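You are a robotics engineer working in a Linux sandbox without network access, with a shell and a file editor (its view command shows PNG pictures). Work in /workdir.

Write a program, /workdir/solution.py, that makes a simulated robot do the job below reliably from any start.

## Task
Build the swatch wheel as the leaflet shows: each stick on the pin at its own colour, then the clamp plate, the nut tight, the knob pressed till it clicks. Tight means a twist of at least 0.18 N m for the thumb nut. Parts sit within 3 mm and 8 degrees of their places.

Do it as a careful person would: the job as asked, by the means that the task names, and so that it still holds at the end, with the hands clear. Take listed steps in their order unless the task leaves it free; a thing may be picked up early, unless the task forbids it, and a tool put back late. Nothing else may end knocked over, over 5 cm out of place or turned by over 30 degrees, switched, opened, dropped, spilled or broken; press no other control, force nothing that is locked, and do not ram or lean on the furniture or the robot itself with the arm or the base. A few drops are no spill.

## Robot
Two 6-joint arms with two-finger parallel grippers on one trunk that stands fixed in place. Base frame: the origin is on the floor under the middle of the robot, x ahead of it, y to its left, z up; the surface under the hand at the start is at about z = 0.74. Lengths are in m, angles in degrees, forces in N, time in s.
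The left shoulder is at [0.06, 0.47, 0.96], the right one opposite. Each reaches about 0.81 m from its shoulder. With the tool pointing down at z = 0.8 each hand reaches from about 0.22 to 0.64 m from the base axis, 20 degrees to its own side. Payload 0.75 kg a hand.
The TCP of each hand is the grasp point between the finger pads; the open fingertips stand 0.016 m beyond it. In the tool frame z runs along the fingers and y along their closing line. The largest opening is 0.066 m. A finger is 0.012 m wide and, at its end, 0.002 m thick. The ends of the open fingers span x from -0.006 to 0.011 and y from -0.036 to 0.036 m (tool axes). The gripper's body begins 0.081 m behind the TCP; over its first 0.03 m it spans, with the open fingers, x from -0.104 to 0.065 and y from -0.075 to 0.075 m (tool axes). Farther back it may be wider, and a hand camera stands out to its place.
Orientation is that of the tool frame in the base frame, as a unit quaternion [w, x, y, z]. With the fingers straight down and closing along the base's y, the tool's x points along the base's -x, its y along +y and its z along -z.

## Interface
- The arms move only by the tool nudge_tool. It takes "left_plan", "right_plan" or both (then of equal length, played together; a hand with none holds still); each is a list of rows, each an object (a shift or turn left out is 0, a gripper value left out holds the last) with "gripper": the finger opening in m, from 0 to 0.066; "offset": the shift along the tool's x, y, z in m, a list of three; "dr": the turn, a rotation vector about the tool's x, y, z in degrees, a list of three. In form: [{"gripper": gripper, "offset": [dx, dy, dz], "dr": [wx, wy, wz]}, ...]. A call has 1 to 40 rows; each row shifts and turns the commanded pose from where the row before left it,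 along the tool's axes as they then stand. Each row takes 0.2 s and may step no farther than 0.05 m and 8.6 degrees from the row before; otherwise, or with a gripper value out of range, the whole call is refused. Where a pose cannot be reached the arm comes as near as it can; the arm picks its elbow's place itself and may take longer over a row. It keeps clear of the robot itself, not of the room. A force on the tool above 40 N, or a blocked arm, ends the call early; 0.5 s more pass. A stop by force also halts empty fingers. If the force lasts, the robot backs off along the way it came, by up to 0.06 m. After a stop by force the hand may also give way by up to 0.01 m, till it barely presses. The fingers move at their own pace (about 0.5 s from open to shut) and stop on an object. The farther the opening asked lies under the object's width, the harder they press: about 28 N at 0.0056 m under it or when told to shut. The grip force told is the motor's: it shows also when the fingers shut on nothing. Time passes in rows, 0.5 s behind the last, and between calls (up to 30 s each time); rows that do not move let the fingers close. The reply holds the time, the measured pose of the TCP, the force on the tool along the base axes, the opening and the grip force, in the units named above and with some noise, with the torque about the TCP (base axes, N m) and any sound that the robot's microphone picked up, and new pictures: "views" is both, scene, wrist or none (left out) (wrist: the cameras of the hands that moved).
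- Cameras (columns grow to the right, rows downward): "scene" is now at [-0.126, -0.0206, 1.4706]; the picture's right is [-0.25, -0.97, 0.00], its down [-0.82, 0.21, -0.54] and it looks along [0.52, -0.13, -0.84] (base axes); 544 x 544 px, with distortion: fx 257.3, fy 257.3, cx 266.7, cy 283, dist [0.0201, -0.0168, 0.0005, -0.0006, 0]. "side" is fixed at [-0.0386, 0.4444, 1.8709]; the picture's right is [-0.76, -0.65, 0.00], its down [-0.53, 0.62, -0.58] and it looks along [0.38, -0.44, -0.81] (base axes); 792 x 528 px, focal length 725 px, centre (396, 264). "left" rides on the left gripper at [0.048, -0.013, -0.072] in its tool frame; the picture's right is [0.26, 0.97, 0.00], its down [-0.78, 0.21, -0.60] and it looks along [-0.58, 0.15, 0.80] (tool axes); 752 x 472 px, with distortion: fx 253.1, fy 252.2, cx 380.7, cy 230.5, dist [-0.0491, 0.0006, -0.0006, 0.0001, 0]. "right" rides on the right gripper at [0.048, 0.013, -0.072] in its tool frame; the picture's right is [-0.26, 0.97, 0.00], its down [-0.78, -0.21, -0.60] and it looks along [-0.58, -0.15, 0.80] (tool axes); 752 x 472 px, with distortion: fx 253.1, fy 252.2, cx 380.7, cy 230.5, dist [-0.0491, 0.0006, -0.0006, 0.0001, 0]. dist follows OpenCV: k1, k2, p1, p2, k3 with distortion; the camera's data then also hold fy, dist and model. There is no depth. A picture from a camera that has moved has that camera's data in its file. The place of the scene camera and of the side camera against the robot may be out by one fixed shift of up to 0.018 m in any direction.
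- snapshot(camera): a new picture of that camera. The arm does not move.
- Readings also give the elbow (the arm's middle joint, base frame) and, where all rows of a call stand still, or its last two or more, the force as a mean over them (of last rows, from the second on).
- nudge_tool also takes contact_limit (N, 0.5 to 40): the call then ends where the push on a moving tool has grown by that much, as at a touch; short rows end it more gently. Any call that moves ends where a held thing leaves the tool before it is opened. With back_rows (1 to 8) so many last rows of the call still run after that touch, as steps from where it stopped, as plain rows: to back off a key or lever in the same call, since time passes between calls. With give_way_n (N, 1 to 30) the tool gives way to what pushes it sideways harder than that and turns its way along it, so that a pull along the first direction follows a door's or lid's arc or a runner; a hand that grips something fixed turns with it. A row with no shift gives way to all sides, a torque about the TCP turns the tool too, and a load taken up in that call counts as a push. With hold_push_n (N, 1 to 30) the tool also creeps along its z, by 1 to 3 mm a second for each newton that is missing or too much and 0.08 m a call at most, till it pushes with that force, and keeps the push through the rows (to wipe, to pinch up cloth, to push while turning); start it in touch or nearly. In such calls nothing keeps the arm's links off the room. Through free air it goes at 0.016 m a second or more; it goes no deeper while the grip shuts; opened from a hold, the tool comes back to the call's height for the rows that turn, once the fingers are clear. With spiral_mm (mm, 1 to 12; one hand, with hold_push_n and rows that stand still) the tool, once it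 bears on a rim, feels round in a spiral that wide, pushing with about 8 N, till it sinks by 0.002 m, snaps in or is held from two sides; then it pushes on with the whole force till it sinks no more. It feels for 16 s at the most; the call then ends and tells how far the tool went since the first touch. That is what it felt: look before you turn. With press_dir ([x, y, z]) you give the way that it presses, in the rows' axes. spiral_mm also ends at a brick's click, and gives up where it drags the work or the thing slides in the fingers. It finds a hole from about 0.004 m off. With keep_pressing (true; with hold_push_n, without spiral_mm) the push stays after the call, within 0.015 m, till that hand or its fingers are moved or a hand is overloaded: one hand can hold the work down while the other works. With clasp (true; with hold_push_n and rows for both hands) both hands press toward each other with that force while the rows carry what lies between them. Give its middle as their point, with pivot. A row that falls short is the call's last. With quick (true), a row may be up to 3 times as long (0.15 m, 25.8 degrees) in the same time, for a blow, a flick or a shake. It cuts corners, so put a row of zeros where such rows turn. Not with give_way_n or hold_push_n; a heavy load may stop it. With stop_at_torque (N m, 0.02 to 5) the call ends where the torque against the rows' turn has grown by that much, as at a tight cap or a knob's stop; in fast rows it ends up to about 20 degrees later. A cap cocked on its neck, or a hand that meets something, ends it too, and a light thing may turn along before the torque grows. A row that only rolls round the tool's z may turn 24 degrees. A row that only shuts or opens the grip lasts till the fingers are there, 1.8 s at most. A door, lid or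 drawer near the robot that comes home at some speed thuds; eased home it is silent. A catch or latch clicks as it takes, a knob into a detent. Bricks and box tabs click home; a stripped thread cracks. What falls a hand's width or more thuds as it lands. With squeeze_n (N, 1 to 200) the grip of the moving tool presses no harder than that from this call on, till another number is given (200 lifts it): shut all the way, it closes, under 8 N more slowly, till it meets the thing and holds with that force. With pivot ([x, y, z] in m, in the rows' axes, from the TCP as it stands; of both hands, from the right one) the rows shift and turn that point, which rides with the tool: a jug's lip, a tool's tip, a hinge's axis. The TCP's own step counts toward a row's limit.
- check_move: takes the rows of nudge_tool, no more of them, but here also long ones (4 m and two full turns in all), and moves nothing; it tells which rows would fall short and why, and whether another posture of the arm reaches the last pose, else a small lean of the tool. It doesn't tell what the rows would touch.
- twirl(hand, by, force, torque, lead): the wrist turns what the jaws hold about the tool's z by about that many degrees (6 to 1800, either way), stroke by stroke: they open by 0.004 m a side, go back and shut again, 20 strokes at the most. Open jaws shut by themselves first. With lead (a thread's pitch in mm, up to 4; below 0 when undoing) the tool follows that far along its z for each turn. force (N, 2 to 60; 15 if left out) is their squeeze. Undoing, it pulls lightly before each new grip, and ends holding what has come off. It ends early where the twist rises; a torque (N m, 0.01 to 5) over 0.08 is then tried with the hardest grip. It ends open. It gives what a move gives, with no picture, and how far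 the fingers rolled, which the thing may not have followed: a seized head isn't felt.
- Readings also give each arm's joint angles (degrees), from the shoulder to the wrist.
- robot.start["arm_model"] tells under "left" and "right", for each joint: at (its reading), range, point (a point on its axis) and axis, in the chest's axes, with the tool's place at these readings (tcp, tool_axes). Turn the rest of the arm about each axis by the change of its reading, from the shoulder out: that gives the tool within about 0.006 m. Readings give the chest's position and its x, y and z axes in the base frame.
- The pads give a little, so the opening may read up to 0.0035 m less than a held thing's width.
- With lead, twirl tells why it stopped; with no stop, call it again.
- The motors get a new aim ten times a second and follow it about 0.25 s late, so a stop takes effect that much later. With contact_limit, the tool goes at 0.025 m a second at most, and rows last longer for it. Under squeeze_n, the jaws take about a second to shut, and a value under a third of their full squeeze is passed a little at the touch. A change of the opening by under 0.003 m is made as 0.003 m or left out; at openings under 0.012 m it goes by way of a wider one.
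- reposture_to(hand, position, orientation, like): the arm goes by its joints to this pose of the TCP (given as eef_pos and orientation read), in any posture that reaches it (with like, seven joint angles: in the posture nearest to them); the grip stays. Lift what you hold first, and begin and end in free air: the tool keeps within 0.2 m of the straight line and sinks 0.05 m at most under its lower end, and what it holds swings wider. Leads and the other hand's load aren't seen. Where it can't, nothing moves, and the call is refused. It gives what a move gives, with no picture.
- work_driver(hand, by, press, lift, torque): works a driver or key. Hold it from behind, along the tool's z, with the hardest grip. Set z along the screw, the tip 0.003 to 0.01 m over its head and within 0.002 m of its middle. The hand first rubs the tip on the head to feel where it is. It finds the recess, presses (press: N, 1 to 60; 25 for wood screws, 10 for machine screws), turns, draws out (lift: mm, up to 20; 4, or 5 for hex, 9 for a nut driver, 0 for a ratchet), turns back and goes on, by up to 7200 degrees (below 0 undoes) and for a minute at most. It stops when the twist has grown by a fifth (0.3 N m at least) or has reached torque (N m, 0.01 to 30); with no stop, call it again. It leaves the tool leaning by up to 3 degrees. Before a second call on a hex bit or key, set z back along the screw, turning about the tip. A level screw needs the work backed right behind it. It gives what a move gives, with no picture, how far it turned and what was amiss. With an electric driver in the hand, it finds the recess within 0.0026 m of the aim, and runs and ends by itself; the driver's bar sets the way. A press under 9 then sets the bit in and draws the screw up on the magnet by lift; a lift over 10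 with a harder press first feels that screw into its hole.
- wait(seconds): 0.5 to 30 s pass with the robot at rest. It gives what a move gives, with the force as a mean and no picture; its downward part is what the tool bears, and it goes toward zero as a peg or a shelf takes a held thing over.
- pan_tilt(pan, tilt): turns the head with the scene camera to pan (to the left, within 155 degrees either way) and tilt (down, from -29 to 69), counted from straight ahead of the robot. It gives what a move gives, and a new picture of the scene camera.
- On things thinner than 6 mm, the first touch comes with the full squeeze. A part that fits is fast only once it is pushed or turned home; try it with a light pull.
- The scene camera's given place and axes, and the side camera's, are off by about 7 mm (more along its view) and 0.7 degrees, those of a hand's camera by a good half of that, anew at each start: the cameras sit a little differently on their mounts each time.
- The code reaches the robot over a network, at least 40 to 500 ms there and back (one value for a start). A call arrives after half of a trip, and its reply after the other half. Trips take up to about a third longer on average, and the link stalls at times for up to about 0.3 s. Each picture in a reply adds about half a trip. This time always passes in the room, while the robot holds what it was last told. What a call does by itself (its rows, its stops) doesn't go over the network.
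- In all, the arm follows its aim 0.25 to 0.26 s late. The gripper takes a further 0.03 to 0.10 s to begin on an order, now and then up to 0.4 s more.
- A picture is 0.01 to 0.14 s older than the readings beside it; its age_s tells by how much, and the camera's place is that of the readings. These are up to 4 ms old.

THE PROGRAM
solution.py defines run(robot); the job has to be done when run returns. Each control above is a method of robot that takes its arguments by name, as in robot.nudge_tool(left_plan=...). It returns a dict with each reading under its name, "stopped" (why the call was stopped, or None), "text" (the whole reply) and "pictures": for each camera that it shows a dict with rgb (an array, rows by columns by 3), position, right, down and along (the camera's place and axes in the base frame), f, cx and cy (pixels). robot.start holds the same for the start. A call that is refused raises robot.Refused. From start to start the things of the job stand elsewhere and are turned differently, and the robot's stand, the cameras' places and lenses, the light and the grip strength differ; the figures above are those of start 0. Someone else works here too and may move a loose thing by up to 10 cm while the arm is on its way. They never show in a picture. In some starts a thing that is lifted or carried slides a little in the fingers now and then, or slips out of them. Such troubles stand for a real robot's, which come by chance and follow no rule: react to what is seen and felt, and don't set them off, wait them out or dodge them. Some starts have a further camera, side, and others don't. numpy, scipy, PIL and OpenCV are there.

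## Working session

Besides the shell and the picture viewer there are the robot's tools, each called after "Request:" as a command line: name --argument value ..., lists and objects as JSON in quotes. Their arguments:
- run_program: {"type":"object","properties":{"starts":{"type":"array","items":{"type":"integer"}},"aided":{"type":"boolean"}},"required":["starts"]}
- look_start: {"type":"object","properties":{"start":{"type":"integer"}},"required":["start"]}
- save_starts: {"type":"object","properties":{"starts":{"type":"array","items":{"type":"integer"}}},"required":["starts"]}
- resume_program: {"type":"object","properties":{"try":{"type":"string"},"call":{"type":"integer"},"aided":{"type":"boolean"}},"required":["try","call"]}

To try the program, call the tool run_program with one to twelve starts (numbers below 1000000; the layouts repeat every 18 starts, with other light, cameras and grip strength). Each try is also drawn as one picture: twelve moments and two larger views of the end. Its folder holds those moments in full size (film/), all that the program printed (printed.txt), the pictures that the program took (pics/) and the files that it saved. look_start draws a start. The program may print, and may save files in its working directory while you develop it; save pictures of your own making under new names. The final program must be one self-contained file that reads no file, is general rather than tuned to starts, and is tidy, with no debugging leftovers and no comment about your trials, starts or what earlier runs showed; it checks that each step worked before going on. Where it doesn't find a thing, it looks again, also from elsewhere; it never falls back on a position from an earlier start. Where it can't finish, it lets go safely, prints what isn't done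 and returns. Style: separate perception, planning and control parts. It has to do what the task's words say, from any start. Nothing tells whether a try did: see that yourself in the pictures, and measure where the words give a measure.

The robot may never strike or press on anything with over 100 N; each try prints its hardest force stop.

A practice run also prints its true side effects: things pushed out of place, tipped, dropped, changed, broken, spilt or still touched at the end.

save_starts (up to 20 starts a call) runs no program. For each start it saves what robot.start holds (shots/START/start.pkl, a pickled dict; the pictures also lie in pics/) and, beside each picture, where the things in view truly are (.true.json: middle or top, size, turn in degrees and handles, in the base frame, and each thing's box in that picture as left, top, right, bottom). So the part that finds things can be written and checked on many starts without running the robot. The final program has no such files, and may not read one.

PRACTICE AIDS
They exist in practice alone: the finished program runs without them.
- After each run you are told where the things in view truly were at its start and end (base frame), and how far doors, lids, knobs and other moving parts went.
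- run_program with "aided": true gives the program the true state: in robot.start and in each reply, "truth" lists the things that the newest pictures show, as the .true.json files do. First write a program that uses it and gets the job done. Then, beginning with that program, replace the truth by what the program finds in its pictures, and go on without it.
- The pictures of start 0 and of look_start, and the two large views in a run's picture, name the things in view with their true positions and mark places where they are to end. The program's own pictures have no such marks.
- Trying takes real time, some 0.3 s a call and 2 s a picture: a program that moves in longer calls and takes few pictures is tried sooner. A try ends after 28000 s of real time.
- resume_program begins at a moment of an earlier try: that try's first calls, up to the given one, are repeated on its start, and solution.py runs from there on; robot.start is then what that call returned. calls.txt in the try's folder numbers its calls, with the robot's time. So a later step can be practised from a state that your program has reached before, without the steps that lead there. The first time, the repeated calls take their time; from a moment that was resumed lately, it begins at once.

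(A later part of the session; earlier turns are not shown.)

```bash
cd /workdir && cat src/g_job.py
```

```text
# ======================================================================================
# The job
# ======================================================================================

class Job(Bench):

    def __init__(self, robot):
        super().__init__(robot)
        self.tight = self.clicked = False

    def task(self, part):
        """The arm that is to fit a part, the part, and how it holds it or could hold it."""
        if arm := self.holder(part):
            return arm, part, [arm.hold]
        arm, lying = self.taker(part), self.lying[part]
        return arm, part, [expected_hold(part, grip, lying) for grip in grips_for(arm, part, lying)]

    # ---- Threading a part onto its pin or the post

    def bring(self, part):
        """Fetches a part to above the wheel; gives the arm, and the part's pose on its peg's tip as from the wheel."""
        arm, _, _ = task = self.task(part)
        if arm.held is not part:
            self.present_wheel([task])
            self.take(arm, part)
        for _ in range(4):
            tasks = [self.task(part)]
            if room_for(tasks, self.wheel) <= 0 and bench_place(tasks, self.wheel) is None:
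                self.set_down(arm)
                raise Mishap(f"the {part} sat badly in the fingers")
            self.present_wheel(tasks)
            self.travel(arm, threading_pose(arm, self.wheel, part, arm.hold))
            view = arm.look()
            self.check_hold(arm, view)
            if self.see_wheel(arm, view) and (t := threading_pose(arm, self.wheel, part, arm.hold)) is not None:
                return arm, inverse(self.wheel) @ t @ arm.hold
        raise Mishap("the wheel does not stay under the hand")

    def over(self, arm, tip, height):
        return raised(self.wheel @ tip, height) @ inverse(arm.hold)

    def offset(self, arm, tip, touched=False):
        """Where the held part's hole is seen to be from its peg's tip."""
        view = arm.look()
        self.check_hold(arm, view, touched)
        if not self.see_wheel(arm, view):
            raise Mishap("the wheel has moved")
        if arm.room(self.over(arm, tip, 0)) < -2:
            raise Mishap(f"the {arm.held} has tipped in the fingers")
        return (arm.pose @ arm.hold - self.wheel @ tip)[:3, 3]

    def thread_pin(self, arm, tip):
        """Brings a stick's hole over its pin and lowers it, again and again till it is seen to be on."""
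        clear = 3.5 * MM
        arm.arrive(self.over(arm, tip, clear), via=[self.over(arm, tip, 0.03)])
        self.offset(arm, tip)
        for aside in SEEKING[:9]:
            hole, goal = arm.hold[:3, 3], displaced(self.over(arm, tip, 0), aside)
            if norm(arm.miss(goal, hole)[:2]) > 0.7 * MM:
                arm.settle(raised(goal, clear), 0.7 * MM, hole)
            arm.lower(raised(goal, -6 * MM), hole)
            offset = self.offset(arm, tip, touched=True)
            if offset[2] < -3.2 * MM and norm(offset[:2]) < 2.5 * MM:
                return
            arm.rise(max(clear - offset[2], 5 * MM))
            arm.arrive(self.over(arm, tip, clear))
        raise Mishap(f"the {arm.held} does not go onto its pin")

    def thread_post(self, arm, tip):
        """Tries a round part on the post with a light touch, since it tips easily, till it slips on.

        The height at which it seems to touch shows how far the camera misjudges its distance.
        """
        arm.arrive(self.over(arm, tip, 6 * MM), via=[self.over(arm, tip, 0.03)])
        self.offset(arm, tip)
        touch = 0.5 * MM
        for aside in SEEKING:
            ray = (arm.pose @ arm.hold - arm.pose @ arm.mount)[:3, 3]
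            hole, goal = arm.hold[:3, 3], displaced(self.over(arm, tip, 0), aside + ray * touch / ray[2])
            arm.settle(raised(goal, 3.5 * MM), 0.6 * MM, hole)
            arm.feel_down(raised(goal, -6 * MM), hole)
            offset = self.offset(arm, tip)
            if offset[2] < -3.3 * MM and norm(offset[:2]) < 2.5 * MM:
                return
            touch = (touch + 2 * np.clip(offset[2], -1.5 * MM, 3 * MM)) / 3
            arm.rise(max(6 * MM, 6 * MM - offset[2]))
        raise Mishap(f"the {arm.held} does not go onto the post")

    def let_go(self, arm):
        self.note_fitted(arm.held, True)
        arm.open(arm.held.width + 9 * MM)
        arm.rise(0.035)
        arm.open(WIDE_OPEN)

    # ---- Sticks

    def fit_stick(self, stick):
        if self.may_be_on_wheel(stick) and self.inspect_sticks([stick]):
            return
        arm, tip = self.bring(stick)
        self.thread_pin(arm, tip)
        arm.ease_grip()
        arm.lower(self.over(arm, seat(stick.name), -MM), apply(arm.hold, (STICK_GRIP, 0, 0)), push=2 * MM)
        self.let_go(arm)
        if not self.inspect_sticks([stick]):
            raise Mishap(f"the {stick} is not on its pin")

    def inspect_sticks(self, sticks):
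        """Looks till it is clear of each stick whether it is down on its pin; the others count as loose again."""
        leads, poses = dict.fromkeys(sticks, 0.0), {}
        for view in self.views_of_wheel(self.working):
            for stick in sticks:
                if abs(leads[stick]) < SURE and (seen := stick_at_seat(view, self.wheel, stick)):
                    poses[stick], leads[stick] = seen[0], leads[stick] + seen[1]
            if min(map(abs, leads.values())) >= SURE:
                break
        for stick, lead in leads.items():
            self.note_fitted(stick, bool(lead > 0))
            if lead <= 0 and stick in poses:
                self.lying[stick] = poses[stick]
        return min(leads.values()) > 0

    def fit_sticks(self):
        tasks = self.persist(lambda: [self.task(stick) for stick in STICKS])
        self.persist(self.present_wheel, [])
        self.persist(self.align_arms)
        self.persist(self.present_wheel, tasks, 4)
        for _ in range(4):
            for stick in STICKS:
                if stick.name not in self.fitted:
                    self.persist(self.fit_stick, stick)
            if self.persist(self.inspect_sticks, STICKS):
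                return
        raise Mishap("the sticks do not stay on their pins")

    # ---- Plate, nut and knob

    def inspect_post(self, part, height):
        """Looks till a round part is seen on the post at about a height; tells whether it is."""
        seen = (height_on_post(view, self.wheel, part, [height]) for view in self.views_of_wheel(self.working))
        return any(found is not None and abs(found - height) < 4 * MM for found in seen)

    def is_on_post(self, part, height):
        """Brings the books up to date on a part that has left the hand, on purpose or by slipping out."""
        if self.may_be_on_wheel(part):
            self.note_fitted(part, self.inspect_post(part, height))
        return part.name in self.fitted

    def put_on_post(self, part, rest):
        """Slides a part down the post to the height where it rests."""
        if self.is_on_post(part, rest):
            return
        arm, tip = self.bring(part)
        self.thread_post(arm, tip)
        for height in np.arange(rest - MM, POST_HEIGHT - 0.008, 0.011)[::-1]:
            if arm.lower(self.over(arm, tip, height - POST_HEIGHT), arm.hold[:3, 3], push=3 * MM) > 3 * MM:
                break
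        self.let_go(arm)
        if not self.is_on_post(part, rest):
            raise Mishap(f"the {part} is not down on the post")

    def upright_arm(self):
        """The arm for work on the post with the fingers straight down, and the wheel within its reach."""
        arm = max(self.arms, key=lambda arm: (room_to_thread(arm, self.wheel, NUT, NUT_HOLD) > 0, arm is self.working))
        self.present_wheel([(arm, NUT, [NUT_HOLD])])
        return arm

    def reach_for_nut(self):
        """Brings an open hand straight down about the nut."""
        arm = self.upright_arm()
        self.travel(arm, turning_grip(arm, self.wheel, NUT_START))
        arm.arrive(raised(turning_grip(arm, self.wheel, NUT_START), 0.035), gap=WIDE_OPEN)
        view = arm.look()
        if not self.see_wheel(arm, view):
            raise Mishap("the wheel has moved")
        height = height_on_post(arm.as_now(view), self.wheel, NUT, (NUT_START, NUT_SEAT)) or NUT_START
        grip = turning_grip(arm, self.wheel, np.clip(height, NUT_SEAT, NUT_START))
        arm.settle(raised(grip, 0.016), 1.1 * MM, tries=4, gap=NUT.width + 0.012)
        arm.lower(grip, push=3 * MM)
        return arm

    @staticmethod
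    def turn_nut(arm, angle, **options):
        went = arm.roll(angle, **options)
        if not arm.grips(NUT.width):
            raise Mishap("the fingers have lost the nut")
        return went

    @staticmethod
    def grip_nut(arm):
        """Winds the open hand back and takes a fresh grip; gives the twist that the wrist's own friction shows."""
        if arm.squeeze > 5:
            arm.open(NUT.width + 0.01)
        if arm.q[5] > 10 - STROKE / 2:
            arm.roll(-STROKE / 2 - arm.q[5])
        friction = np.clip(abs(arm.twist), 0.05, 0.09)
        arm.close()
        if not arm.grips(NUT.width):
            raise Mishap("the fingers have missed the nut")
        return friction

    def run_nut_down(self, arm):
        """Turns the nut briskly, stroke by stroke, till it meets the plate."""
        friction = self.grip_nut(arm)
        for _ in range(20):
            if self.turn_nut(arm, STROKE / 2 - arm.q[5], stop_at_torque=0.1):
                friction = self.grip_nut(arm)
                continue
            for _ in range(2):
                self.turn_nut(arm, 4)
                if arm.twist > friction + TIGHT / 2:
                    return friction
        raise Mishap("the nut does not come down")

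    def draw_nut_tight(self, arm, friction):
        """Turns on by small steps till the twist is well over the one asked for; bears down to keep the wheel still.

        The twist reads noisily, so the fewer readings vouch for it, the higher their mean has to be.
        """
        lowest = arm.pose[2, 3] - 4 * MM
        for force, share in ((3, 1.0), (4.5, 0.95), (6, 0.9)):
            arm.bear_down(force)
            twists, tight = [0.0], False
            while not tight and len(twists) < 18 and arm.q[5] < STROKE / 2 + 15 and arm.pose[2, 3] > lowest:
                self.turn_nut(arm, 4)
                twists.append(arm.twist - friction)
                tight = any(sum(twists[-count:]) / count > share * margin * TIGHT
                            for count, margin in ((2, 1.7), (3, 1.4), (5, 1.25)))
            arm.relax()
            if tight:
                return
            if arm.pose[2, 3] <= lowest:
                raise Mishap("the fingers have slid down the nut")
            friction = self.grip_nut(arm)
        raise Mishap("the nut does not get tight")

    def tighten_nut(self):
        arm = self.reach_for_nut()
        self.draw_nut_tight(arm, self.run_nut_down(arm))
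        arm.open(NUT.width + 0.01)
        arm.rise(0.04)
        arm.open(WIDE_OPEN)
        if not self.inspect_post(NUT, NUT_SEAT + MM):
            raise Mishap("the nut is stiff, but not down on the plate")
        self.tight = True

    def press_with_fingertips(self):
        arm = self.upright_arm()
        self.travel(arm, pressing_pose(arm, self.wheel))
        arm.arrive(raised(pressing_pose(arm, self.wheel), 0.025), gap=WIDE_OPEN)
        if not self.see_wheel(arm):
            raise Mishap("the wheel has moved")
        arm.close()
        arm.settle(raised(pressing_pose(arm, self.wheel), 8 * MM), MM)
        arm.lower(raised(pressing_pose(arm, self.wheel), 2 * MM), push=MM)
        arm.press(-PAD[:3, 3], 33, shove=0.02)
        arm.rise(0.025)
        arm.open(WIDE_OPEN)

    def fit_knob(self):
        """Sets the knob on lightly, as the pads would slide under a hard push; the fingertips press it home."""
        if not self.is_on_post(KNOB, KNOB_SEAT + MM):
            arm, tip = self.bring(KNOB)
            for each in self.arms:
                each.heard_click = False
            self.thread_post(arm, tip)
            arm.press(arm.hold[:3, 3], 9)
            self.let_go(arm)
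            if not self.is_on_post(KNOB, KNOB_SEAT + MM):
                raise Mishap("the knob is not on the post")
        if not any(arm.heard_click for arm in self.arms):
            self.press_with_fingertips()
        self.clicked = any(arm.heard_click for arm in self.arms)
        if not self.clicked:
            raise Mishap("the knob has not clicked")

    # ---- The whole

    def recover(self):
        """After a mishap: notes what has slipped out, and draws the working hand clear."""
        arm = self.working
        if arm is None:
            return
        if arm.held and not arm.grips(arm.held.width):
            self.forget(arm.held, arm.pose[:3, 3])
            arm.held = None
        if not arm.held and arm.gap > 2 * MM:
            arm.open(float(np.clip(arm.gap + 8 * MM, 0.02, WIDE_OPEN)))
        if arm.pose[2, 3] < TRAVEL_HEIGHT - 0.02:
            arm.rise(0.03)

    def persist(self, step, *arguments, tries=6):
        for left in reversed(range(tries)):
            try:
                return step(*arguments)
            except Mishap as mishap:
                if not left:
                    raise
                print(f"Trying again: {mishap}")
            with suppress(Mishap):
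                self.recover()

    def build(self):
        self.persist(self.calibrate)
        self.persist(self.locate_wheel)
        self.fit_sticks()
        self.persist(self.put_on_post, PLATE, PLATE_SEAT)
        self.persist(self.put_on_post, NUT, NUT_START)
        self.persist(self.tighten_nut, tries=4)
        self.persist(self.fit_knob)

    def clear_hands(self):
        """Lays down what is still held, and parks both arms."""
        with suppress(Mishap):
            self.recover()
        for arm in self.arms:
            if arm.held:
                with suppress(Mishap):
                    self.persist(lambda: arm.held and self.set_down(arm), tries=3)
        if self.working:
            with suppress(Mishap):
                self.persist(self.working.fly, parking(self.working), tries=3)

    def undone(self):
        missing = [f"the {part} is not fitted" for part in PARTS if part.name not in self.fitted]
        return missing + ["the nut is not tight"] * (not self.tight) + ["the knob has not clicked"] * (not self.clicked)


def run(robot):
    job = Job(robot)
    try:
        job.build()
    except Mishap as mishap:
        print(f"Stopping: {mishap}")
    job.clear_hands()
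    print("Not done: " + "; ".join(job.undone()) if job.undone() else "The swatch wheel is built.")
```

```bash
cd /workdir && cat src/a_geometry.py src/b_parts.py src/f_bench.py
```

```text
import copy
from contextlib import suppress
from itertools import product
from typing import NamedTuple

import cv2
import numpy as np
from scipy.spatial.transform import Rotation

MM = 0.001
UP = np.array([0.0, 0.0, 1.0])


# ======================================================================================
# Geometry: poses are 4 x 4 matrices, lengths in metres, angles in degrees
# ======================================================================================

def pose(rotation=np.eye(3), position=(0, 0, 0)):
    t = np.eye(4)
    t[:3, :3], t[:3, 3] = rotation, position
    return t


def shift(x=0.0, y=0.0, z=0.0):
    return pose(position=(x, y, z))


def rot(vector):
    return Rotation.from_rotvec(vector, degrees=True).as_matrix()


def turn(x=0.0, y=0.0, z=0.0):
    return pose(rot([x, y, z]))


def rotvec(rotation):
    return Rotation.from_matrix(rotation[:3, :3]).as_rotvec(degrees=True)


def inverse(t):
    return pose(t[:3, :3].T, -t[:3, :3].T @ t[:3, 3])


def apply(t, points):
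    return np.asarray(points, float) @ t[:3, :3].T + t[:3, 3]


def norm(v):
    return np.linalg.norm(v, axis=-1)


def unit(v):
    return v / np.maximum(norm(v), 1e-12)[..., None]


def wrap(angle):
    return (angle + 180.0) % 360.0 - 180.0


def heading(v):
    return float(np.degrees(np.arctan2(v[1], v[0])))


def polar(radius, angle, z=0.0):
    radius, angle, z = np.broadcast_arrays(radius, np.radians(angle), z)
    return np.stack([radius * np.cos(angle), radius * np.sin(angle), z], -1).astype(float)


def flat(position, yaw=0.0):
    """The pose of a level thing."""
    return pose(rot([0, 0, yaw]), position)


def righting(normal):
    """The smallest rotation that brings a direction upright."""
    axis = np.cross(normal, UP)
    return rot(unit(axis) * np.degrees(np.arctan2(norm(axis), normal[2])))


def tilt_of(t):
    return float(np.degrees(np.arccos(np.clip(t[2, 2], -1, 1))))


def difference(a, b):
    """Shift and rotation vector, in the base axes, that lead from pose b to pose a."""
    return a[:3, 3] - b[:3, 3], rotvec(a[:3, :3] @ b[:3, :3].T)


def displaced(t, move, rotation=(0, 0, 0)):
    return pose(rot(rotation) @ t[:3, :3], t[:3, 3] + move)


def raised(t, height):
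    return displaced(t, UP * height)


def quaternion_pose(position, q):
    return pose(Rotation.from_quat([q[1], q[2], q[3], q[0]]).as_matrix(), position)




# ======================================================================================
# The parts and the hand, each in its own frame
# ======================================================================================

TABLE = 0.74
BOARD = TABLE + 6 * MM
RAILS = TABLE + 16 * MM

# The wheel's origin is the middle of the hub's top; x points at the red sector, and the
# other colours follow clockwise. The leaflet puts the sticks on in this order, five a step.
COLOURS = {
    "red": (190, 20, 30), "orange": (235, 110, 25), "yellow": (235, 205, 40), "green": (40, 150, 60),
    "teal": (20, 150, 145), "blue": (25, 65, 185), "purple": (95, 30, 135), "pink": (235, 105, 165),
    "brown": (95, 50, 35), "black": (30, 30, 30),
}
HUB_HEIGHT = TABLE + 43 * MM
HUB_RADIUS, RIM_INNER, RIM_OUTER = 38.8 * MM, 70.1 * MM, 81.5 * MM
SECTOR_FLOOR, SECTOR_INNER, SECTOR_OUTER, SECTOR_HALF = -8.1 * MM, 41.4 * MM, 68 * MM, 15.0
PIN_CIRCLE, PIN_HEIGHT = 32 * MM, 7.5 * MM
POST_RADIUS, POST_HEIGHT = 3 * MM, 46 * MM

# A stick's origin is the middle of its hole on the underside; x points at the nail.
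STICK_WIDTH, STICK_THICKNESS, STICK_HOLE = 11.3 * MM, 3 * MM, 2.75 * MM
STICK_END, NAIL_START, NAIL_TIP, NAIL_WIDTH = -8.5 * MM, 49.9 * MM, 82.5 * MM, 18 * MM

# The round parts have their origins in the middle of their undersides.
PLATE_RADIUS, PLATE_THICKNESS, BOSS_RADIUS, PLATE_HEIGHT = 40 * MM, 7.5 * MM, 11 * MM, 19.5 * MM
NUT_RADIUS, NUT_HEIGHT, BORE = 14 * MM, 12 * MM, 3 * MM
KNOB_RADIUS, KNOB_GIRDLE, KNOB_HEIGHT = 12 * MM, 16 * MM, 24 * MM
KNOB_RINGS = np.array([(7.9, 0), (7.9, 9.6), (12, 12.8), (12, 18.3), (6.1, 24)]) * MM     # radius and height

# The heights of their undersides over the hub; the nut's thread takes at NUT_START.
PLATE_SEAT = 4 * MM
NUT_START, NUT_SEAT = 30 * MM, PLATE_SEAT + PLATE_HEIGHT
KNOB_SEAT = 38 * MM
TIGHT = 0.18            # N m

# A finger, from the inner face of the one on the tool's +y side: the tip's corners on the camera's
# side and on the far side, and the directions of the two edges that rise from them.
TIP_NEAR, TIP_FAR = np.array([8.8, 0, 16]) * MM, np.array([-0.9, 0, 16]) * MM
TIP_THICKNESS = np.array([0, 2.39, 0]) * MM
EDGE_NEAR, EDGE_FAR = np.array([5.81, 13.49, -30]) * MM, np.array([-11.1, 3.12, -30]) * MM
WIDE_OPEN = 0.066
GRIP = shift(4 * MM, 0, 9 * MM)     # about where the pads bear on a part


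def seat(colour):
    """Where the stick of a colour belongs on the wheel."""
    return turn(z=-36.0 * list(COLOURS).index(colour)) @ shift(PIN_CIRCLE)


# ======================================================================================
# Control: finding, taking and moving things
# ======================================================================================

STICKS = [Stick(colour) for colour in COLOURS]
PLATE, NUT, KNOB = Plate(), Nut(), Knob()
PARTS = STICKS + [PLATE, NUT, KNOB]


class Bench:
    """Both arms, and what is known of the things on the table. One arm works while the other is parked."""

    def __init__(self, robot):
        self.robot = robot
        self.arms = [Arm(robot, side) for side in ("left", "right")]
        self.working = None
        self.wheel = flat([0.56, 0.0, HUB_HEIGHT])
        self.wheel_known = False
        self.fitted = []        # the names of the parts on the wheel
        self.lying = {}         # the poses of the loose parts, as last seen
        self.hints = {}         # where to begin the search for a part that has gone astray

    def other(self, arm):
        return self.arms[1 - self.arms.index(arm)]

    def holder(self, part):
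        return next((arm for arm in self.arms if arm.held is part), None)

    def nearer_arm(self, point):
        return min(self.arms, key=lambda arm: norm(point - arm.kin.shoulder))

    def travel(self, arm, target):
        if target is None:
            raise Mishap("a place is out of reach")
        if self.working is self.other(arm):
            self.working.fly(parking(self.working))
        self.working = arm
        arm.fly(target)

    def calibrate(self):
        """Measures each camera's place on its hand and the colour of its light, over the bare table."""
        for arm in sorted(self.arms, key=lambda arm: -arm.sign * arm.pose[1, 3]):
            nominal, mounts = arm.mount, [true_mount(self.robot.start["pictures"][arm.side], arm.mount, arm.gap)]
            arm.open(WIDE_OPEN)
            for y, yaw in ((0.33, 90), (0.4, 120), (0.3, 60)):
                arm.swing(fingers_down([0.33, y * arm.sign, 0.86], yaw * arm.sign))
                picture = arm.picture()
                mounts.append(true_mount(picture, nominal, arm.gap))
                if mounts[-1] is not None:
                    break
            arm.mount = ([nominal] + [mount for mount in mounts if mount is not None])[-1]
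            arm.gain = white_balance(picture, arm.pose @ arm.mount)
            arm.fly(parking(arm))

    # ---- The wheel

    def sight_wheel(self, arm, view):
        """Brings the wheel's pose up to date from a view; tells whether it was seen."""
        if arm.held:
            view = view.behind(*arm.held.solids(arm.pose @ arm.hold))
        fit = find_wheel(view, self.wheel, self.fitted, arm.skew_doubt, self.wheel_known)
        self.wheel_known = fit is not None
        if self.wheel_known:
            self.wheel = arm.level_by(fit)
        return self.wheel_known

    def locate_wheel(self, arm=None):
        """Looks at the wheel with an arm's camera, and searches for it if it is not where it was."""
        for index, spot in enumerate([self.wheel[:3, 3]] + search_spots(self.wheel[:3, 3])):
            spot = np.r_[spot[:2], self.wheel[2, 3]]
            looker = arm if arm and index == 0 else self.nearer_arm(spot)
            target = viewpoint(looker, spot, 0.21)
            if target is not None:
                self.travel(looker, target)
                self.wheel = flat(spot, heading(self.wheel[:3, 0]))
                if self.sight_wheel(looker, looker.look()):
                    return
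        raise Mishap("the wheel is nowhere to be seen")

    def see_wheel(self, arm, view=None):
        """Looks at the wheel from where the arm stands, and else from elsewhere; tells whether it had stayed put."""
        before = self.wheel
        if not self.sight_wheel(arm, view or arm.look()):
            self.locate_wheel(arm)
            return False
        move, rotation = difference(self.wheel, before)
        return norm(move[:2]) < 0.012 and abs(rotation[2]) < 8

    def views_of_wheel(self, arm):
        """Views that show the wheel: from where the arm stands, then from side after side."""
        for swivel in (None, 0, 90, -90):
            if swivel is not None:
                target = viewpoint(arm, self.wheel[:3, 3], 0.19, swivel)
                if target is None:
                    continue
                self.travel(arm, target)
            view = arm.look()
            if self.sight_wheel(arm, view):
                yield arm.as_now(view)
            elif swivel is not None:
                self.locate_wheel(arm)

    def align_arms(self):
        """Corrects the readings so that both arms see the wheel at one place, and at its true height."""
        sights = []
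        for arm in self.arms + self.arms[:1]:
            self.locate_wheel(arm)
            sights.append((self.working, self.working.pose, self.wheel))
        (_, _, first), (one, _, second), (other, _, third) = sights
        if one is other or norm((first - third)[:3, 3]) > 6 * MM:
            raise Mishap("the wheel has moved")
        move, rotation = difference(third, second)
        self.wheel = displaced(second, move / 2, rotation / 2)
        self.wheel[2, 3] = HUB_HEIGHT
        for arm, tool, seen in sights[1:]:
            arm.align(tool, seen, self.wheel)

    def move_wheel(self, goal):
        """Draws or turns the wheel toward a pose; slowly if it carries anything."""
        first = self.nearer_arm(self.wheel[:3, 3])
        for arm in (first, self.other(first)):
            grip, width = wheel_grip(arm, self.wheel, goal, self.fitted)
            if grip is not None and not arm.held:
                break
        else:
            raise Mishap("the wheel stands out of reach")
        self.travel(arm, grip)
        arm.move(raised(grip, HOVER + 0.005), gap=0.05)
        before = self.wheel
        if not self.see_wheel(arm):
            return
        grip = self.wheel @ inverse(before) @ grip
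        arm.move(raised(grip, HOVER), gap=width + 0.024)
        arm.move(grip, step=0.015)
        arm.close()
        if arm.grips(width):
            start, wheel, route = arm.pose, self.wheel, drag_route(arm, self.wheel, goal)
            try:
                arm.move(*route, step=0.004 if self.fitted else 0.013)
                arm.nudge(-0.6 * arm.miss(route[-1]) * [1, 1, 0])
            finally:
                moved = arm.pose @ inverse(start) @ wheel
                self.wheel, self.wheel_known = flat(np.r_[moved[:2, 3], wheel[2, 3]], heading(moved[:3, 0])), False
        arm.open(width + 0.024)
        arm.rise(HOVER + 0.005)
        arm.open(WIDE_OPEN)
        self.see_wheel(arm)

    def present_wheel(self, tasks, wanted=0):
        """Brings the wheel clear of the boards, and as far as may be to where the arms have room for the tasks."""
        for moves in range(8):
            if not self.wheel_known:
                self.locate_wheel()
            clear = self.fitted or -0.012 < self.wheel[0, 3] - BENCH < 0.04
            room = room_for(tasks, self.wheel) if clear else -1.0
            if room > (wanted if moves < 4 else 0):
                return
            place = bench_place(tasks, self.wheel)
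            if clear and (place is None or room_for(tasks, place) < max(room, 0) + 1):
                return
            if place is None:
                place = flat([BENCH, 0, self.wheel[2, 3]], heading(self.wheel[:3, 0]))
            self.move_wheel(drag_goal(self.wheel, place))
        if not clear:
            raise Mishap("the wheel cannot be drawn out")

    # ---- Loose parts

    def is_loose(self, part, t):
        """False for what is drawn on the leaflet behind the work, for the wheel's own sectors, and for the
        sticks on their pins."""
        seats = [self.wheel @ seat(name) for name in self.fitted if name in COLOURS and isinstance(part, Stick)]
        taken = any(norm(s[:2, 3] - t[:2, 3]) < 0.012 and norm(difference(s, t)[1]) < 15 for s in seats)
        inside = norm((t - self.wheel)[:2, 3]) < SECTOR_OUTER and t[2, 3] < HUB_HEIGHT - 0.015
        return not taken and not inside and t[0, 3] < 0.69 and TABLE - 0.025 < t[2, 3] < HUB_HEIGHT + 0.04

    def sight(self, part, view, near, span):
        """Notes where a loose part lies if a view shows it; tells whether it does."""
        levels = [near[2]] + ([HUB_HEIGHT + 3 * MM] if norm((near - self.wheel[:3, 3])[:2]) < span + 0.06 else [])
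        for level in levels:
            fit = part.find(view, np.r_[near[:2], level], span)
            if fit and self.is_loose(part, fit.pose):
                self.lying[part] = fit.pose
                return True
        return False

    def sight_at_seat(self, arm, part, view):
        """The same for a stick that was left at its pin, where it does not stand out from the wheel."""
        there = isinstance(part, Stick) and norm((self.lying[part] - self.wheel @ seat(part.name))[:3, 3]) < 0.02
        seen = there and self.sight_wheel(arm, view) and stick_at_seat(arm.as_now(view), self.wheel, part)
        if seen:
            self.lying[part] = seen[0]
        return bool(seen)

    def locate(self, part):
        """Looks from place after place till the part is found, and notes other parts on the way."""
        first = [self.hints[part]] if part in self.hints else supply_spots(part)
        for swivel in (0, 70):
            for spot in first + search_spots(np.mean(first, 0)):
                if part in self.lying:
                    return
                arm = self.nearer_arm(spot)
                target = viewpoint(arm, spot, 0.22, swivel * arm.sign)
                if target is None:
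                    continue
                self.travel(arm, target)
                view = arm.look()
                for sought in PARTS:
                    if sought not in self.lying and sought.name not in self.fitted and not self.holder(sought):
                        self.sight(sought, view, spot, 0.15)
        if part not in self.lying:
            raise Mishap(f"the {part} is nowhere to be seen")

    def forget(self, part, place):
        self.lying.pop(part, None)
        self.hints[part] = np.r_[place[:2], BOARD]

    def may_be_on_wheel(self, part):
        """Whether a part has left the hand about the wheel, on purpose or by slipping out."""
        gone = part in self.hints and part not in self.lying and not self.holder(part)
        return gone and norm((self.hints[part] - self.wheel[:3, 3])[:2]) < 0.15

    def note_fitted(self, part, fitted):
        self.fitted = [name for name in self.fitted if name != part.name] + [part.name] * fitted
        self.forget(part, self.wheel[:3, 3])

    def taker(self, part):
        """The arm that is to take a part."""
        self.locate(part)
        first = self.nearer_arm(self.lying[part][:3, 3])
        for arm in (first, self.other(first)):
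            if grips_for(arm, part, self.lying[part]):
                return arm
        self.forget(part, self.lying[part][:3, 3])
        raise Mishap(f"the {part} lies out of reach")

    def approach(self, arm, part):
        """Hovers over a part till it is seen where the hand expects it, and gives the grip."""
        for _ in range(4):
            place = self.lying[part][:3, 3]
            grip = grip_for(arm, part, self.lying[part], self.wheel)
            self.travel(arm, grip)
            arm.arrive(raised(grip, HOVER), gap=WIDE_OPEN)
            view = arm.look()
            seen = self.sight_at_seat(arm, part, view)
            if not (seen or self.sight(part, view, place, 0.03) or self.sight(part, view, place, 0.13)):
                break
            anew = grip_for(arm, part, self.lying[part], self.wheel)
            if anew is not None and norm(anew[:3, 3] - grip[:3, 3]) < 0.015 and norm(difference(anew, grip)[1]) < 12:
                return anew
        self.forget(part, place)
        raise Mishap(f"the {part} is not where it was")

    def take(self, arm, part):
        grip = self.approach(arm, part)
        lying = self.lying[part]
        arm.settle(raised(grip, 0.018), 1.6 * MM, tries=3, gap=part.opening)
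        if arm.lower(grip, push=3 * MM) > 2 * MM:
            arm.relax()
        arm.close()
        if not arm.grips(part.width):
            arm.open(part.opening)
            arm.rise(HOVER)
            raise Mishap(f"the fingers missed the {part}")
        arm.held, arm.hold = part, expected_hold(part, arm.pose, lying)
        self.forget(part, lying[:3, 3])
        arm.rise(0.03)
        self.check_hold(arm, arm.look())

    def check_hold(self, arm, view, touched=False):
        """Measures anew how the part sits in the fingers, where it may have slid or tipped."""
        part = arm.held
        if not arm.grips(part.width):
            raise Mishap(f"the {part} has slipped out")
        hold = held_pose(view, part, arm.pose, arm.hold, touched)
        if hold is not None:
            arm.hold = hold

    def set_down(self, arm):
        """Lays what the hand holds on a free spot of the table, close to its arm."""
        part = arm.held
        others = np.array([t[:3, 3] for t in self.lying.values()] + [self.wheel[:3, 3]])
        spots = [np.array([x, y * arm.sign, TABLE]) for x, y in ((0.37, 0.27), (0.36, 0.36), (0.28, 0.24))]
        spot = max(spots, key=lambda spot: min(norm((others - spot)[:, :2]).min(), 0.08))
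        target = roomiest(arm, upright_holds(arm, spot, arm.hold))
        self.travel(arm, target)
        target = raised(target, max(TABLE - apply(target, [TIP_NEAR, TIP_FAR])[:, 2].min(), 0))
        arm.arrive(raised(target, 0.015))
        arm.lower(raised(target, -2 * MM), push=2 * MM)
        self.lying[part] = arm.pose @ arm.hold
        arm.open(part.opening)
        arm.rise(HOVER)
```

```bash
cd /workdir && cat src/e_arm.py dev/hook.py
```

```text
# ======================================================================================
# Control: one arm with its hand and camera
# ======================================================================================

class Mishap(Exception):
    """A step went wrong in a way that another attempt may mend."""


class Refusal(Mishap):
    """The robot did not take a call, and nothing moved."""


class Arm:
    """Moves are given as true tool poses.

    The joints stick within a dead band, so each command leads its goal by what the joints
    trail in that direction. The readings are off by some millimetres and turned by a few
    degrees; that offset and that skew are measured from what the camera sees.
    """

    TRAIL = np.array([[-0.1, -2.6, -0.7, -0.2, -0.2, -0.25], [0.1, -0.45, 0.0, 0.25, 0.15, 0.25]])
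    DRIFT = np.array([0.15, 0.9, 0.4, 0.3, 0.3, 0.3])
    RUN_UP = np.array([0.6, 0.9, 1.3, 0.9, -1.6, 1.2])
    GIVE = np.array([0, 0.22, 0.1, 0, 0, 0])        # for each newton that the hand presses down

    def __init__(self, robot, side):
        self.robot, self.side, self.sign = robot, side, 1 if side == "left" else -1
        self.held, self.hold, self.heard_click = None, None, False
        self.kin = Kinematics(robot.start, side)
        self.offset, self.skew, self.levelled_at = np.zeros(3), np.zeros(3), None
        self.gain, self.trail = 1.0, self.TRAIL.copy()
        self._read(robot.start)
        self.aim = self.reading
        self.mount = inverse(self.reading) @ camera_pose(robot.start["pictures"][side])

    # ---- Readings

    def _read(self, reply):
        self.reading = quaternion_pose(reply[self.side + "_eef_pos"], reply[self.side + "_orientation"])
        angles = np.array(reply[self.side + "_joint angles"])[self.kin.JOINTS]
        q = self.kin.solve(self.reading, angles)
        self.q = q if q is not None and np.abs(q - angles).max() < 3 else angles
        self.gap = reply[self.side + "_finger_gap"]
        self.squeeze = reply[self.side + "_grasp_force"]
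        self.push = -np.dot(reply[self.side + "_force"], self.reading[:3, 2])
        self.twist = -np.dot(reply[self.side + "_ft_torque"], self.reading[:3, 2])

    def _skew_at(self, position):
        return rot([0, 0, self.kin.bearing(position)]) @ self.skew

    @property
    def pose(self):
        return displaced(self.reading, self.offset, self._skew_at(self.reading[:3, 3]))

    def as_read(self, t):
        return displaced(t, -self.offset, -self._skew_at(t[:3, 3] - self.offset))

    @property
    def skew_doubt(self):
        """The skew holds only about the posture in which it was measured."""
        change = np.inf if self.levelled_at is None else norm((self.q - self.levelled_at)[1:5])
        return min(0.2 + (change / 35) ** 2, 5.0)

    def level_by(self, fit):
        """Corrects the skew by a thing that is known to stand level, and gives that thing's pose anew."""
        in_tool = inverse(self.pose) @ fit.pose
        self.skew += rot([0, 0, -self.kin.bearing(self.reading[:3, 3])]) @ rotvec(righting(fit.pose[:3, 2]))
        if fit.count >= 120 and fit.support > 0.7:
            self.levelled_at = self.q
        t = self.pose @ in_tool
        return flat(t[:3, 3], heading(t[:3, 0]))

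    def align(self, tool, seen, true):
        """Corrects the readings by a thing that was seen from a tool pose, and whose true pose is given."""
        yaw = UP * difference(true, seen)[1]
        self.skew += yaw
        self.offset += true[:3, 3] - apply(displaced(tool, 0, yaw) @ inverse(tool), seen[:3, 3])

    def room(self, t):
        return self.kin.room(self.as_read(t))

    def call(self, name, **arguments):
        try:
            reply = getattr(self.robot, name)(**arguments)
        except self.robot.Refused as refusal:
            raise Refusal(f"{name} was refused: {refusal}") from None
        if self.side + "_eef_pos" in reply:
            self._read(reply)
        if reply["stopped"] or "out of reach" in reply["text"]:
            self.aim = self.reading
        self.heard_click |= any(sound in str(reply.get("heard")) for sound in ("snap", "click"))
        return reply

    def picture(self):
        return self.call("snapshot", camera=self.side)["pictures"][self.side]

    def look(self):
        t = self.pose
        view = View(self.picture(), t @ self.mount, self.gain)
        return view.behind(*(apply(t, solid) for solid in finger_solids(self.gap)))

    def as_now(self, view):
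        """The latest view, placed by the skew as it has been corrected since."""
        return view.placed(self.pose @ self.mount)

    # ---- Moves

    def _joints_for(self, t):
        """The posture for a pose; a joint that would go a little beyond its stop stays there."""
        q = self.kin.posture(self.as_read(t))
        if q is None or norm(q - np.clip(q, *self.kin.range.T)) > 3:
            raise Mishap("a place is out of reach")
        return np.clip(q, *self.kin.range.T)

    def _line(self, start, end, step):
        """Postures that take the tool straight from one posture to another."""
        a, b = self.kin.forward(start), self.kin.forward(end)
        rolled = self.kin.forward(np.r_[end[:5], start[5]])
        swing = abs(end[5] - start[5]) + norm(difference(rolled, a)[1])
        count = int(np.ceil(max(norm(b[:3, 3] - a[:3, 3]) / step, swing / 8.0, 1)))
        path = []
        for share in np.arange(1, count) / count:
            q = start + share * (end - start)
            straight = self.kin.solve(pose(self.kin.forward(q)[:3, :3], a[:3, 3] + share * (b - a)[:3, 3]), q)
            path.append(q if straight is None else straight)
        return path + [end]

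    def _rows(self, commands):
        rows = []
        for command in commands:
            move, rotation = difference(command, self.aim)
            count = int(np.ceil(max(norm(move) / 0.049, norm(rotation) / 8.5, 1)))
            for _ in range(count):
                before, self.aim = self.aim, displaced(self.aim, move / count, rotation / count)
                step = inverse(before) @ self.aim
                rows.append({"offset": step[:3, 3].tolist(), "dr": rotvec(step).tolist()})
        return rows

    def send(self, rows, **options):
        for first in range(0, len(rows), 40):
            reply = self.call("nudge_tool", **{self.side + "_plan": rows[first:first + 40]}, **options)
            if reply["stopped"]:
                raise Mishap(reply["stopped"])
        return reply

    def _drive(self, path, gap=None):
        """Runs through postures; where a joint turns about, its slack is taken up first."""
        q, commands = self.q, []
        commanded = self.kin.solve(self.aim, q)
        lead = self.trail.mean(0) if commanded is None else commanded - q
        for goal in path:
            step = goal - q
            needed = np.where(np.abs(step) > 0.03, np.where(step > 0, self.trail[1], self.trail[0]), lead)
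            if not commands and np.abs(needed - lead).max() > 0.5:
                commands.append(q + lead + 0.85 * (needed - lead))
            q, lead = goal, needed
            commands.append(q + lead)
        limits = self.kin.range + [0.05, -0.05]
        rows = self._rows([self.kin.forward(np.clip(c, limits[:, 0], limits[:, 1])) for c in commands])
        if gap is not None:
            rows[0]["gripper"] = gap
        return self.send(rows + [{}])

    def _path(self, targets, step):
        path = [self.q]
        for target in targets:
            path += self._line(path[-1], self._joints_for(target), step)
        return path[1:]

    def move(self, *targets, step=0.04, gap=None):
        """Goes straight from target to target."""
        return self._drive(self._path(targets, step), gap)

    def nudge(self, move, step=0.004, **options):
        """Shifts the command as it stands, so that the joints stay loaded as they are."""
        count = int(np.ceil(norm(move) / step))
        return self.send(self._rows([displaced(self.aim, move * k / count) for k in range(1, count + 1)]) + [{}],
                         **options)

    def lower(self, target, point=(0, 0, 0), push=5 * MM):
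        """Comes down the last of the way in steps, and tells how far short it stayed; push limits the pressing."""
        allowed = self.miss(target, point)[2] + push
        for share in (0.7, 1.0, 1.0):
            height = self.miss(target, point)[2]
            step = min(max(share * height, height - 3 * MM), allowed)
            if height < MM or step < 0.5 * MM:
                break
            self.nudge(-UP * step)
            allowed -= step
        return self.miss(target, point)[2]

    def feel_down(self, target, point):
        """Comes down in short steps to a height, or till it touches lightly."""
        free, height = max(self.push, 2.5), self.miss(target, point)[2]
        for _ in range(10):
            self.nudge(-UP * 1.8 * MM)
            before, height = height, self.miss(target, point)[2]
            if height < 0.5 * MM or (before - height < MM and self.push > free + 2.5):
                break

    def relax(self):
        """Takes the command back to where the arm is, so that it barely presses."""
        self.send(self._rows([self.kin.forward(self.q + self.trail.mean(0))]) + [{}])

    def bear_down(self, force):
        """Presses down by the shoulder and the elbow alone, since the other joints would push sideways."""
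        lead = np.where(self.GIVE, self.trail[1] + force * self.GIVE, self.trail.mean(0))
        self.send(self._rows([self.kin.forward(self.q + lead)]) + [{}])

    def press(self, point, most, shove=0.0):
        """Pushes a point of the tool down harder step by step, till a click is heard or a force is reached.

        If it has not clicked by then, a shove follows; the stop on force is its normal end.
        """
        start = self.pose
        with suppress(Mishap):
            for _ in range(14):
                if self.heard_click or self.push > most:
                    break
                self.nudge(-UP * 4 * MM - 0.5 * self.miss(start, point) * [1, 1, 0], step=0.005)
            if shove and not self.heard_click:
                self.nudge(-UP * shove, step=shove / 2)
        self.relax()

    def roll(self, angle, **options):
        """Turns the wrist alone, clockwise as seen from above; tells whether it went all the way."""
        aim, start, count = self.aim, self.q[5], int(np.ceil(max(abs(angle), 1) / 24))
        self.aim = aim @ turn(z=angle)
        rows = [{"dr": [0, 0, angle / count]}] * count + [{}]
        stopped = self.call("nudge_tool", **{self.side + "_plan": rows}, **options)["stopped"]
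        if stopped:
            self.send(self._rows([aim @ turn(z=self.q[5] - start)]))
        return not stopped

    def rise(self, height):
        self.move(raised(self.pose, height), step=0.015)

    def fly(self, target):
        """Goes up to the travel height, and over to above the target."""
        move, rotation = difference(target, self.pose)
        if norm(move[:2]) < 0.025 and norm(rotation) < 12 and self.pose[2, 3] > target[2, 3] - 0.01:
            return
        if self.pose[2, 3] < TRAVEL_HEIGHT - 0.01:
            self.move(raised(self.pose, min(0.03, TRAVEL_HEIGHT - self.pose[2, 3])), overhead(self, self.pose))
        self.swing(overhead(self, target))

    def swing(self, target):
        """Goes by the joints through free air; this also makes the commanded pose known exactly."""
        q = self._joints_for(target)
        command = self.kin.forward(q + self.trail[(q > self.q).astype(int), np.arange(6)])
        x, y, z, w = Rotation.from_matrix(command[:3, :3]).as_quat()
        try:
            reply = self.call("reposture_to", hand=self.side, position=command[:3, 3].tolist(),
                              orientation=[w, x, y, z], like=np.insert(q, 2, 0.0).tolist())
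        except Refusal:
            self.move(target)
            return
        if reply["stopped"]:
            raise Mishap(reply["stopped"])
        self.aim = command

    def arrive(self, target, via=(), gap=None, step=0.04):
        """Comes to a pose with each joint from its own fixed side, which makes the end repeatable."""
        goal = self._joints_for(target)
        start = goal - self.RUN_UP
        start[5] = np.clip(start[5], *self.kin.range[5])
        path = self._path(via, step)
        path += self._line(path[-1] if path else self.q, start - 0.2 * self.RUN_UP * [1, 1, 1, 1, 1, 0], step)
        self._drive(path + [start, start + 0.4 * self.RUN_UP, start + 0.75 * self.RUN_UP, goal], gap)
        used = (self.RUN_UP > 0).astype(int), np.arange(6)
        change = self.trail[used] - self.TRAIL[used] + 0.3 * np.clip(goal - self.q, -0.6, 0.6)
        self.trail[used] = self.TRAIL[used] + np.clip(change, -self.DRIFT, self.DRIFT)

    def miss(self, target, point=(0, 0, 0)):
        """How far a point of the tool is from where it would be at the target."""
        return apply(self.pose, point) - apply(target, point)

    def settle(self, target, within, point=(0, 0, 0), tries=5, **options):
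        """Arrives again and again, till a point of the tool is that near its place sideways."""
        for _ in range(tries):
            self.arrive(target, **options)
            options = {}
            miss = self.miss(target, point)
            if norm(miss[:2]) < within and abs(miss[2]) < within + MM:
                break

    # ---- Fingers

    def open(self, gap):
        self.held = None
        for _ in range(4):
            self.send([{"gripper": gap}])
            if abs(self.gap - gap) < 2 * MM:
                return
        raise Mishap("the fingers do not open")

    def close(self):
        self.send([{"gripper": 0.0}], squeeze_n=200)
        for _ in range(3):
            if self.squeeze < 10:
                self.send([{}])

    def ease_grip(self):
        self.send([{}], squeeze_n=5)

    def grips(self, width):
        return -max(4.5 * MM, width / 4.5) < self.gap - width < 2.5 * MM and self.squeeze > 10


# ---- development hooks
import pickle,time
np.set_printoptions(precision=4, suppress=True, linewidth=200)
FIRST=globals().get('FIRST',0); START={}
LOG=[]; TRUTH={}; JOB=[]; DEPTH=[0]
_call=Arm.call
def _logged(self,name,**kw):
    r=_call(self,name,**kw)
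    keep={k:v for k,v in r.items() if k!='pictures'}
    for t in r.get('truth',[]): TRUTH[t['name']]=t
    j=JOB[0] if JOB else None
    LOG.append(dict(n=FIRST+len(LOG)+1,S=None if LOG else START,name=name,side=self.side,kw=kw,r=keep,pose=self.pose,reading=self.reading,mount=self.mount,gain=self.gain,gap=self.gap,skew=self.skew.copy(),q=self.q,hold=self.hold,held=self.held and self.held.name,
        wheel=j and j.wheel,fitted=j and list(j.fitted),state=j and pickle.dumps(_state(j))))
    if name!='snapshot':
        qa=self.kin.solve(self.aim,self.q); h=self.side
        extra=[l for l in r['text'].split('\n') if not l.startswith(('clock','left_','right_','chest','head pan','left joints','right joints','truth'))]
        print('  [%d %.0f] %s %s'%(FIRST+len(LOG),r['clock'],h[0],name[:6] if name!='nudge_tool' else len(kw.get(h+'_plan',[]))),np.round(self.pose[:3,3]*1e3,1),'e',None if qa is None or name=='reposture_to' else np.round(qa-self.q,1),'q',np.round(self.q).astype(int),'F',r[h+'_force'],'g %.1f %.0f tw %.2f'%(self.gap*1e3,self.squeeze,self.twist),*extra)
    else: print('  [%d] picture'%(FIRST+len(LOG)))
    return r
Arm.call=_logged
def _state(j):
    return dict(arms=[{k:(v.name if k=='held' and v else v) for k,v in vars(a).items() if k not in('robot','kin')} for a in j.arms],working=j.working and j.working.side,seen=j.wheel_known,
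        wheel=j.wheel,fitted=j.fitted,lying={p.name:t for p,t in j.lying.items()},hints={p.name:t for p,t in j.hints.items()})
def restore(j,blob):
    s=pickle.loads(blob); P={p.name:p for p in PARTS}; A={a.side:a for a in j.arms}
    for a,d in zip(j.arms,s['arms']): vars(a).update(d); a.held=P.get(a.held)
    j.working=A.get(s['working']); j.wheel_known=s['seen']; j.wheel=s['wheel']; j.fitted=s['fitted']; j.lying={P[n]:t for n,t in s['lying'].items()}; j.hints={P[n]:t for n,t in s['hints'].items()}
def resumed(robot):
    import base64,zlib
    blob,S=pickle.loads(zlib.decompress(base64.b64decode(BLOB))); START.update(S)
    j=Job.__new__(Job); j.robot=robot; j.arms=[Arm.__new__(Arm) for _ in range(2)]
    for a,s in zip(j.arms,('left','right')): a.robot=robot; a.side=s; a.kin=Kinematics(S,s)
    j.tight=j.clicked=False
    for a in j.arms: a.heard_click=False
    restore(j,blob); JOB[:]=[j]; return j
def truth(arm,*names):
    r=arm.call('snapshot',camera=arm.side)
    for t in r.get('truth',[]):
        if any(n in t['name'] for n in names): print('      TRUE',t['name'],t['centre'],'yaw',t['yaw'],'tilt',t['tilt'],t.get('foot_top_z'))
def show(t): return '%s tilt(%.1f %.1f) yaw %.1f'%(np.round(t[:3,3]*1e3,1),*np.degrees(t[:2,2]),heading(t[:3,0]))
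def showfit(f): return None if f is None else '%s s%.2f n%d'%(show(f.pose),f.support,f.count)
def _fmt(x):
    if isinstance(x,Fit): return showfit(x)
    if isinstance(x,tuple): return ' '.join(_fmt(y) for y in x)
    if isinstance(x,np.ndarray): return show(x) if x.shape==(4,4) else str(np.round(x*1e3,1))
    return getattr(x,'name',getattr(x,'side',None)) or (str(x) if isinstance(x,(bool,np.bool_,str,float,type(None))) else '')
def _trace(owner,name,entry=False):
    f=owner[name] if isinstance(owner,dict) else getattr(owner,name,None)
    if f is None: return
    def g(*a,**k):
        tag=' '.join(filter(None,[name]+[_fmt(x) for x in a if not isinstance(x,(float,)) and not(isinstance(x,np.ndarray) and x.ndim==2)]))
        if entry: print('#',tag)
        r=f(*a,**k)
        if not entry and (r is not None or name!='find'): print('   ',tag,'->',_fmt(r))
        return r
    if isinstance(owner,dict): owner[name]=g
    else: setattr(owner,name,g)
for n in('find_wheel','held_pose','stick_at_seat'): _trace(globals(),n)
for c in(Stick,RoundPart): _trace(c,'find')
for n in('offset',): _trace(Job,n)
_trace(globals(),'height_on_post')
for n in('align_arms','fit_stick','move_wheel','locate_wheel','take','thread_pin','thread_post','press_with_fingertips','inspect_sticks','recover','set_down','put_on_post','tighten_nut','fit_knob','press_knob','reach_for_nut','run_nut_down','draw_nut_tight','start_knob'): _trace(Job,n,True)
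_al=Arm.align
def _align(self,*a): _al(self,*a); print('    aligned',self.side,np.round(self.offset*1e3,1),np.round(self.skew,1))
Arm.align=_align
_init=Job.__init__
def _jinit(self,robot): _init(self,robot); JOB[:]=[self]; START.update({k:robot.start[k] for k in('arm_model','chest axes','chest position')})
Job.__init__=_jinit
_run=run
def run(robot):
    try: _run(robot)
    finally:
        pickle.dump(LOG,open('log.pkl','wb')); print('cpu %.0f'%time.process_time()); print(' \n'*700)
```

```bash
cd /workdir && cat dev/ll.sh dev/lg.sh && grep -n "^#\|Trying" runs/028_start77/printed.txt | sed -n 1,120p | cut -c1-150
```

```text
#!/bin/bash
# ll.sh RUN a b [width]: compact lines a..b of printed.txt
sed -n $2,$3p /workdir/runs/$1/printed.txt | sed 's/ e \[[^]]*\]//; s/ e None//; s/  */ /g; s/\[ /[/g; s/stops so far: [0-9]*, the hardest at [0-9]* N//' | grep -v '\] picture' | cut -c1-${4:-130}
#!/bin/bash
# lg.sh RUN from to : compact log lines between call numbers
awk -v a=$2 -v b=$3 '{ if (match($0,/^  \[[0-9]+/)) n=substr($0,4,RLENGTH-3)+0; if (n>=a && n<=b) print }' /workdir/runs/$1/printed.txt | sed 's/ e \[[^]]*\]//; s/ e None//; s/  */ /g; s/\[ /[/g' | cut -c1-${4:-170}
9:# locate_wheel
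34:# move_wheel
49:# move_wheel
65:# align_arms
66:# locate_wheel left
71:# locate_wheel right
76:# locate_wheel left
83:# fit_stick red
84:# take right red
106:# thread_pin right
138:Trying again: the red stick has tipped in the fingers
139:# recover
141:# fit_stick red
142:# move_wheel
159:# move_wheel
181:# thread_pin right
201:# inspect_sticks
205:# fit_stick orange
206:# take left orange
225:# thread_pin left
244:# inspect_sticks
248:# fit_stick yellow
249:# take right yellow
268:# thread_pin right
290:# inspect_sticks
294:# fit_stick green
295:# take left green
314:# thread_pin left
337:# inspect_sticks
341:# fit_stick teal
342:# take right teal
365:# thread_pin right
383:# inspect_sticks
387:# fit_stick blue
388:# take left blue
407:# thread_pin left
427:# inspect_sticks
431:# fit_stick purple
432:# take right purple
451:# thread_pin right
473:# inspect_sticks
477:# fit_stick pink
478:# take left pink
497:# thread_pin left
515:# inspect_sticks
519:# fit_stick brown
520:# take right brown
539:# thread_pin right
558:# inspect_sticks
562:# fit_stick black
563:# take right black
568:Trying again: the black stick is not where it was
569:# recover
572:# fit_stick black
611:# take left black
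615:Trying again: the black stick is not where it was
616:# recover
619:# fit_stick black
620:# inspect_sticks
648:# take left black
652:Trying again: the black stick is not where it was
653:# recover
656:# fit_stick black
657:# inspect_sticks
715:# take left black
733:# thread_pin left
753:# inspect_sticks
757:# inspect_sticks
791:# fit_stick yellow
792:# take left yellow
808:# thread_pin left
830:# inspect_sticks
834:# inspect_sticks
862:# put_on_post clamp plate
863:# take left clamp plate
880:# thread_post left
913:# put_on_post thumb nut
914:# take right thumb nut
934:# thread_post right
960:# tighten_nut
961:# reach_for_nut
971:# run_nut_down right
1004:# draw_nut_tight right
1020:# fit_knob
1021:# take right gem knob
1038:# thread_post right
1063:# press_with_fingertips
1079:# recover
```

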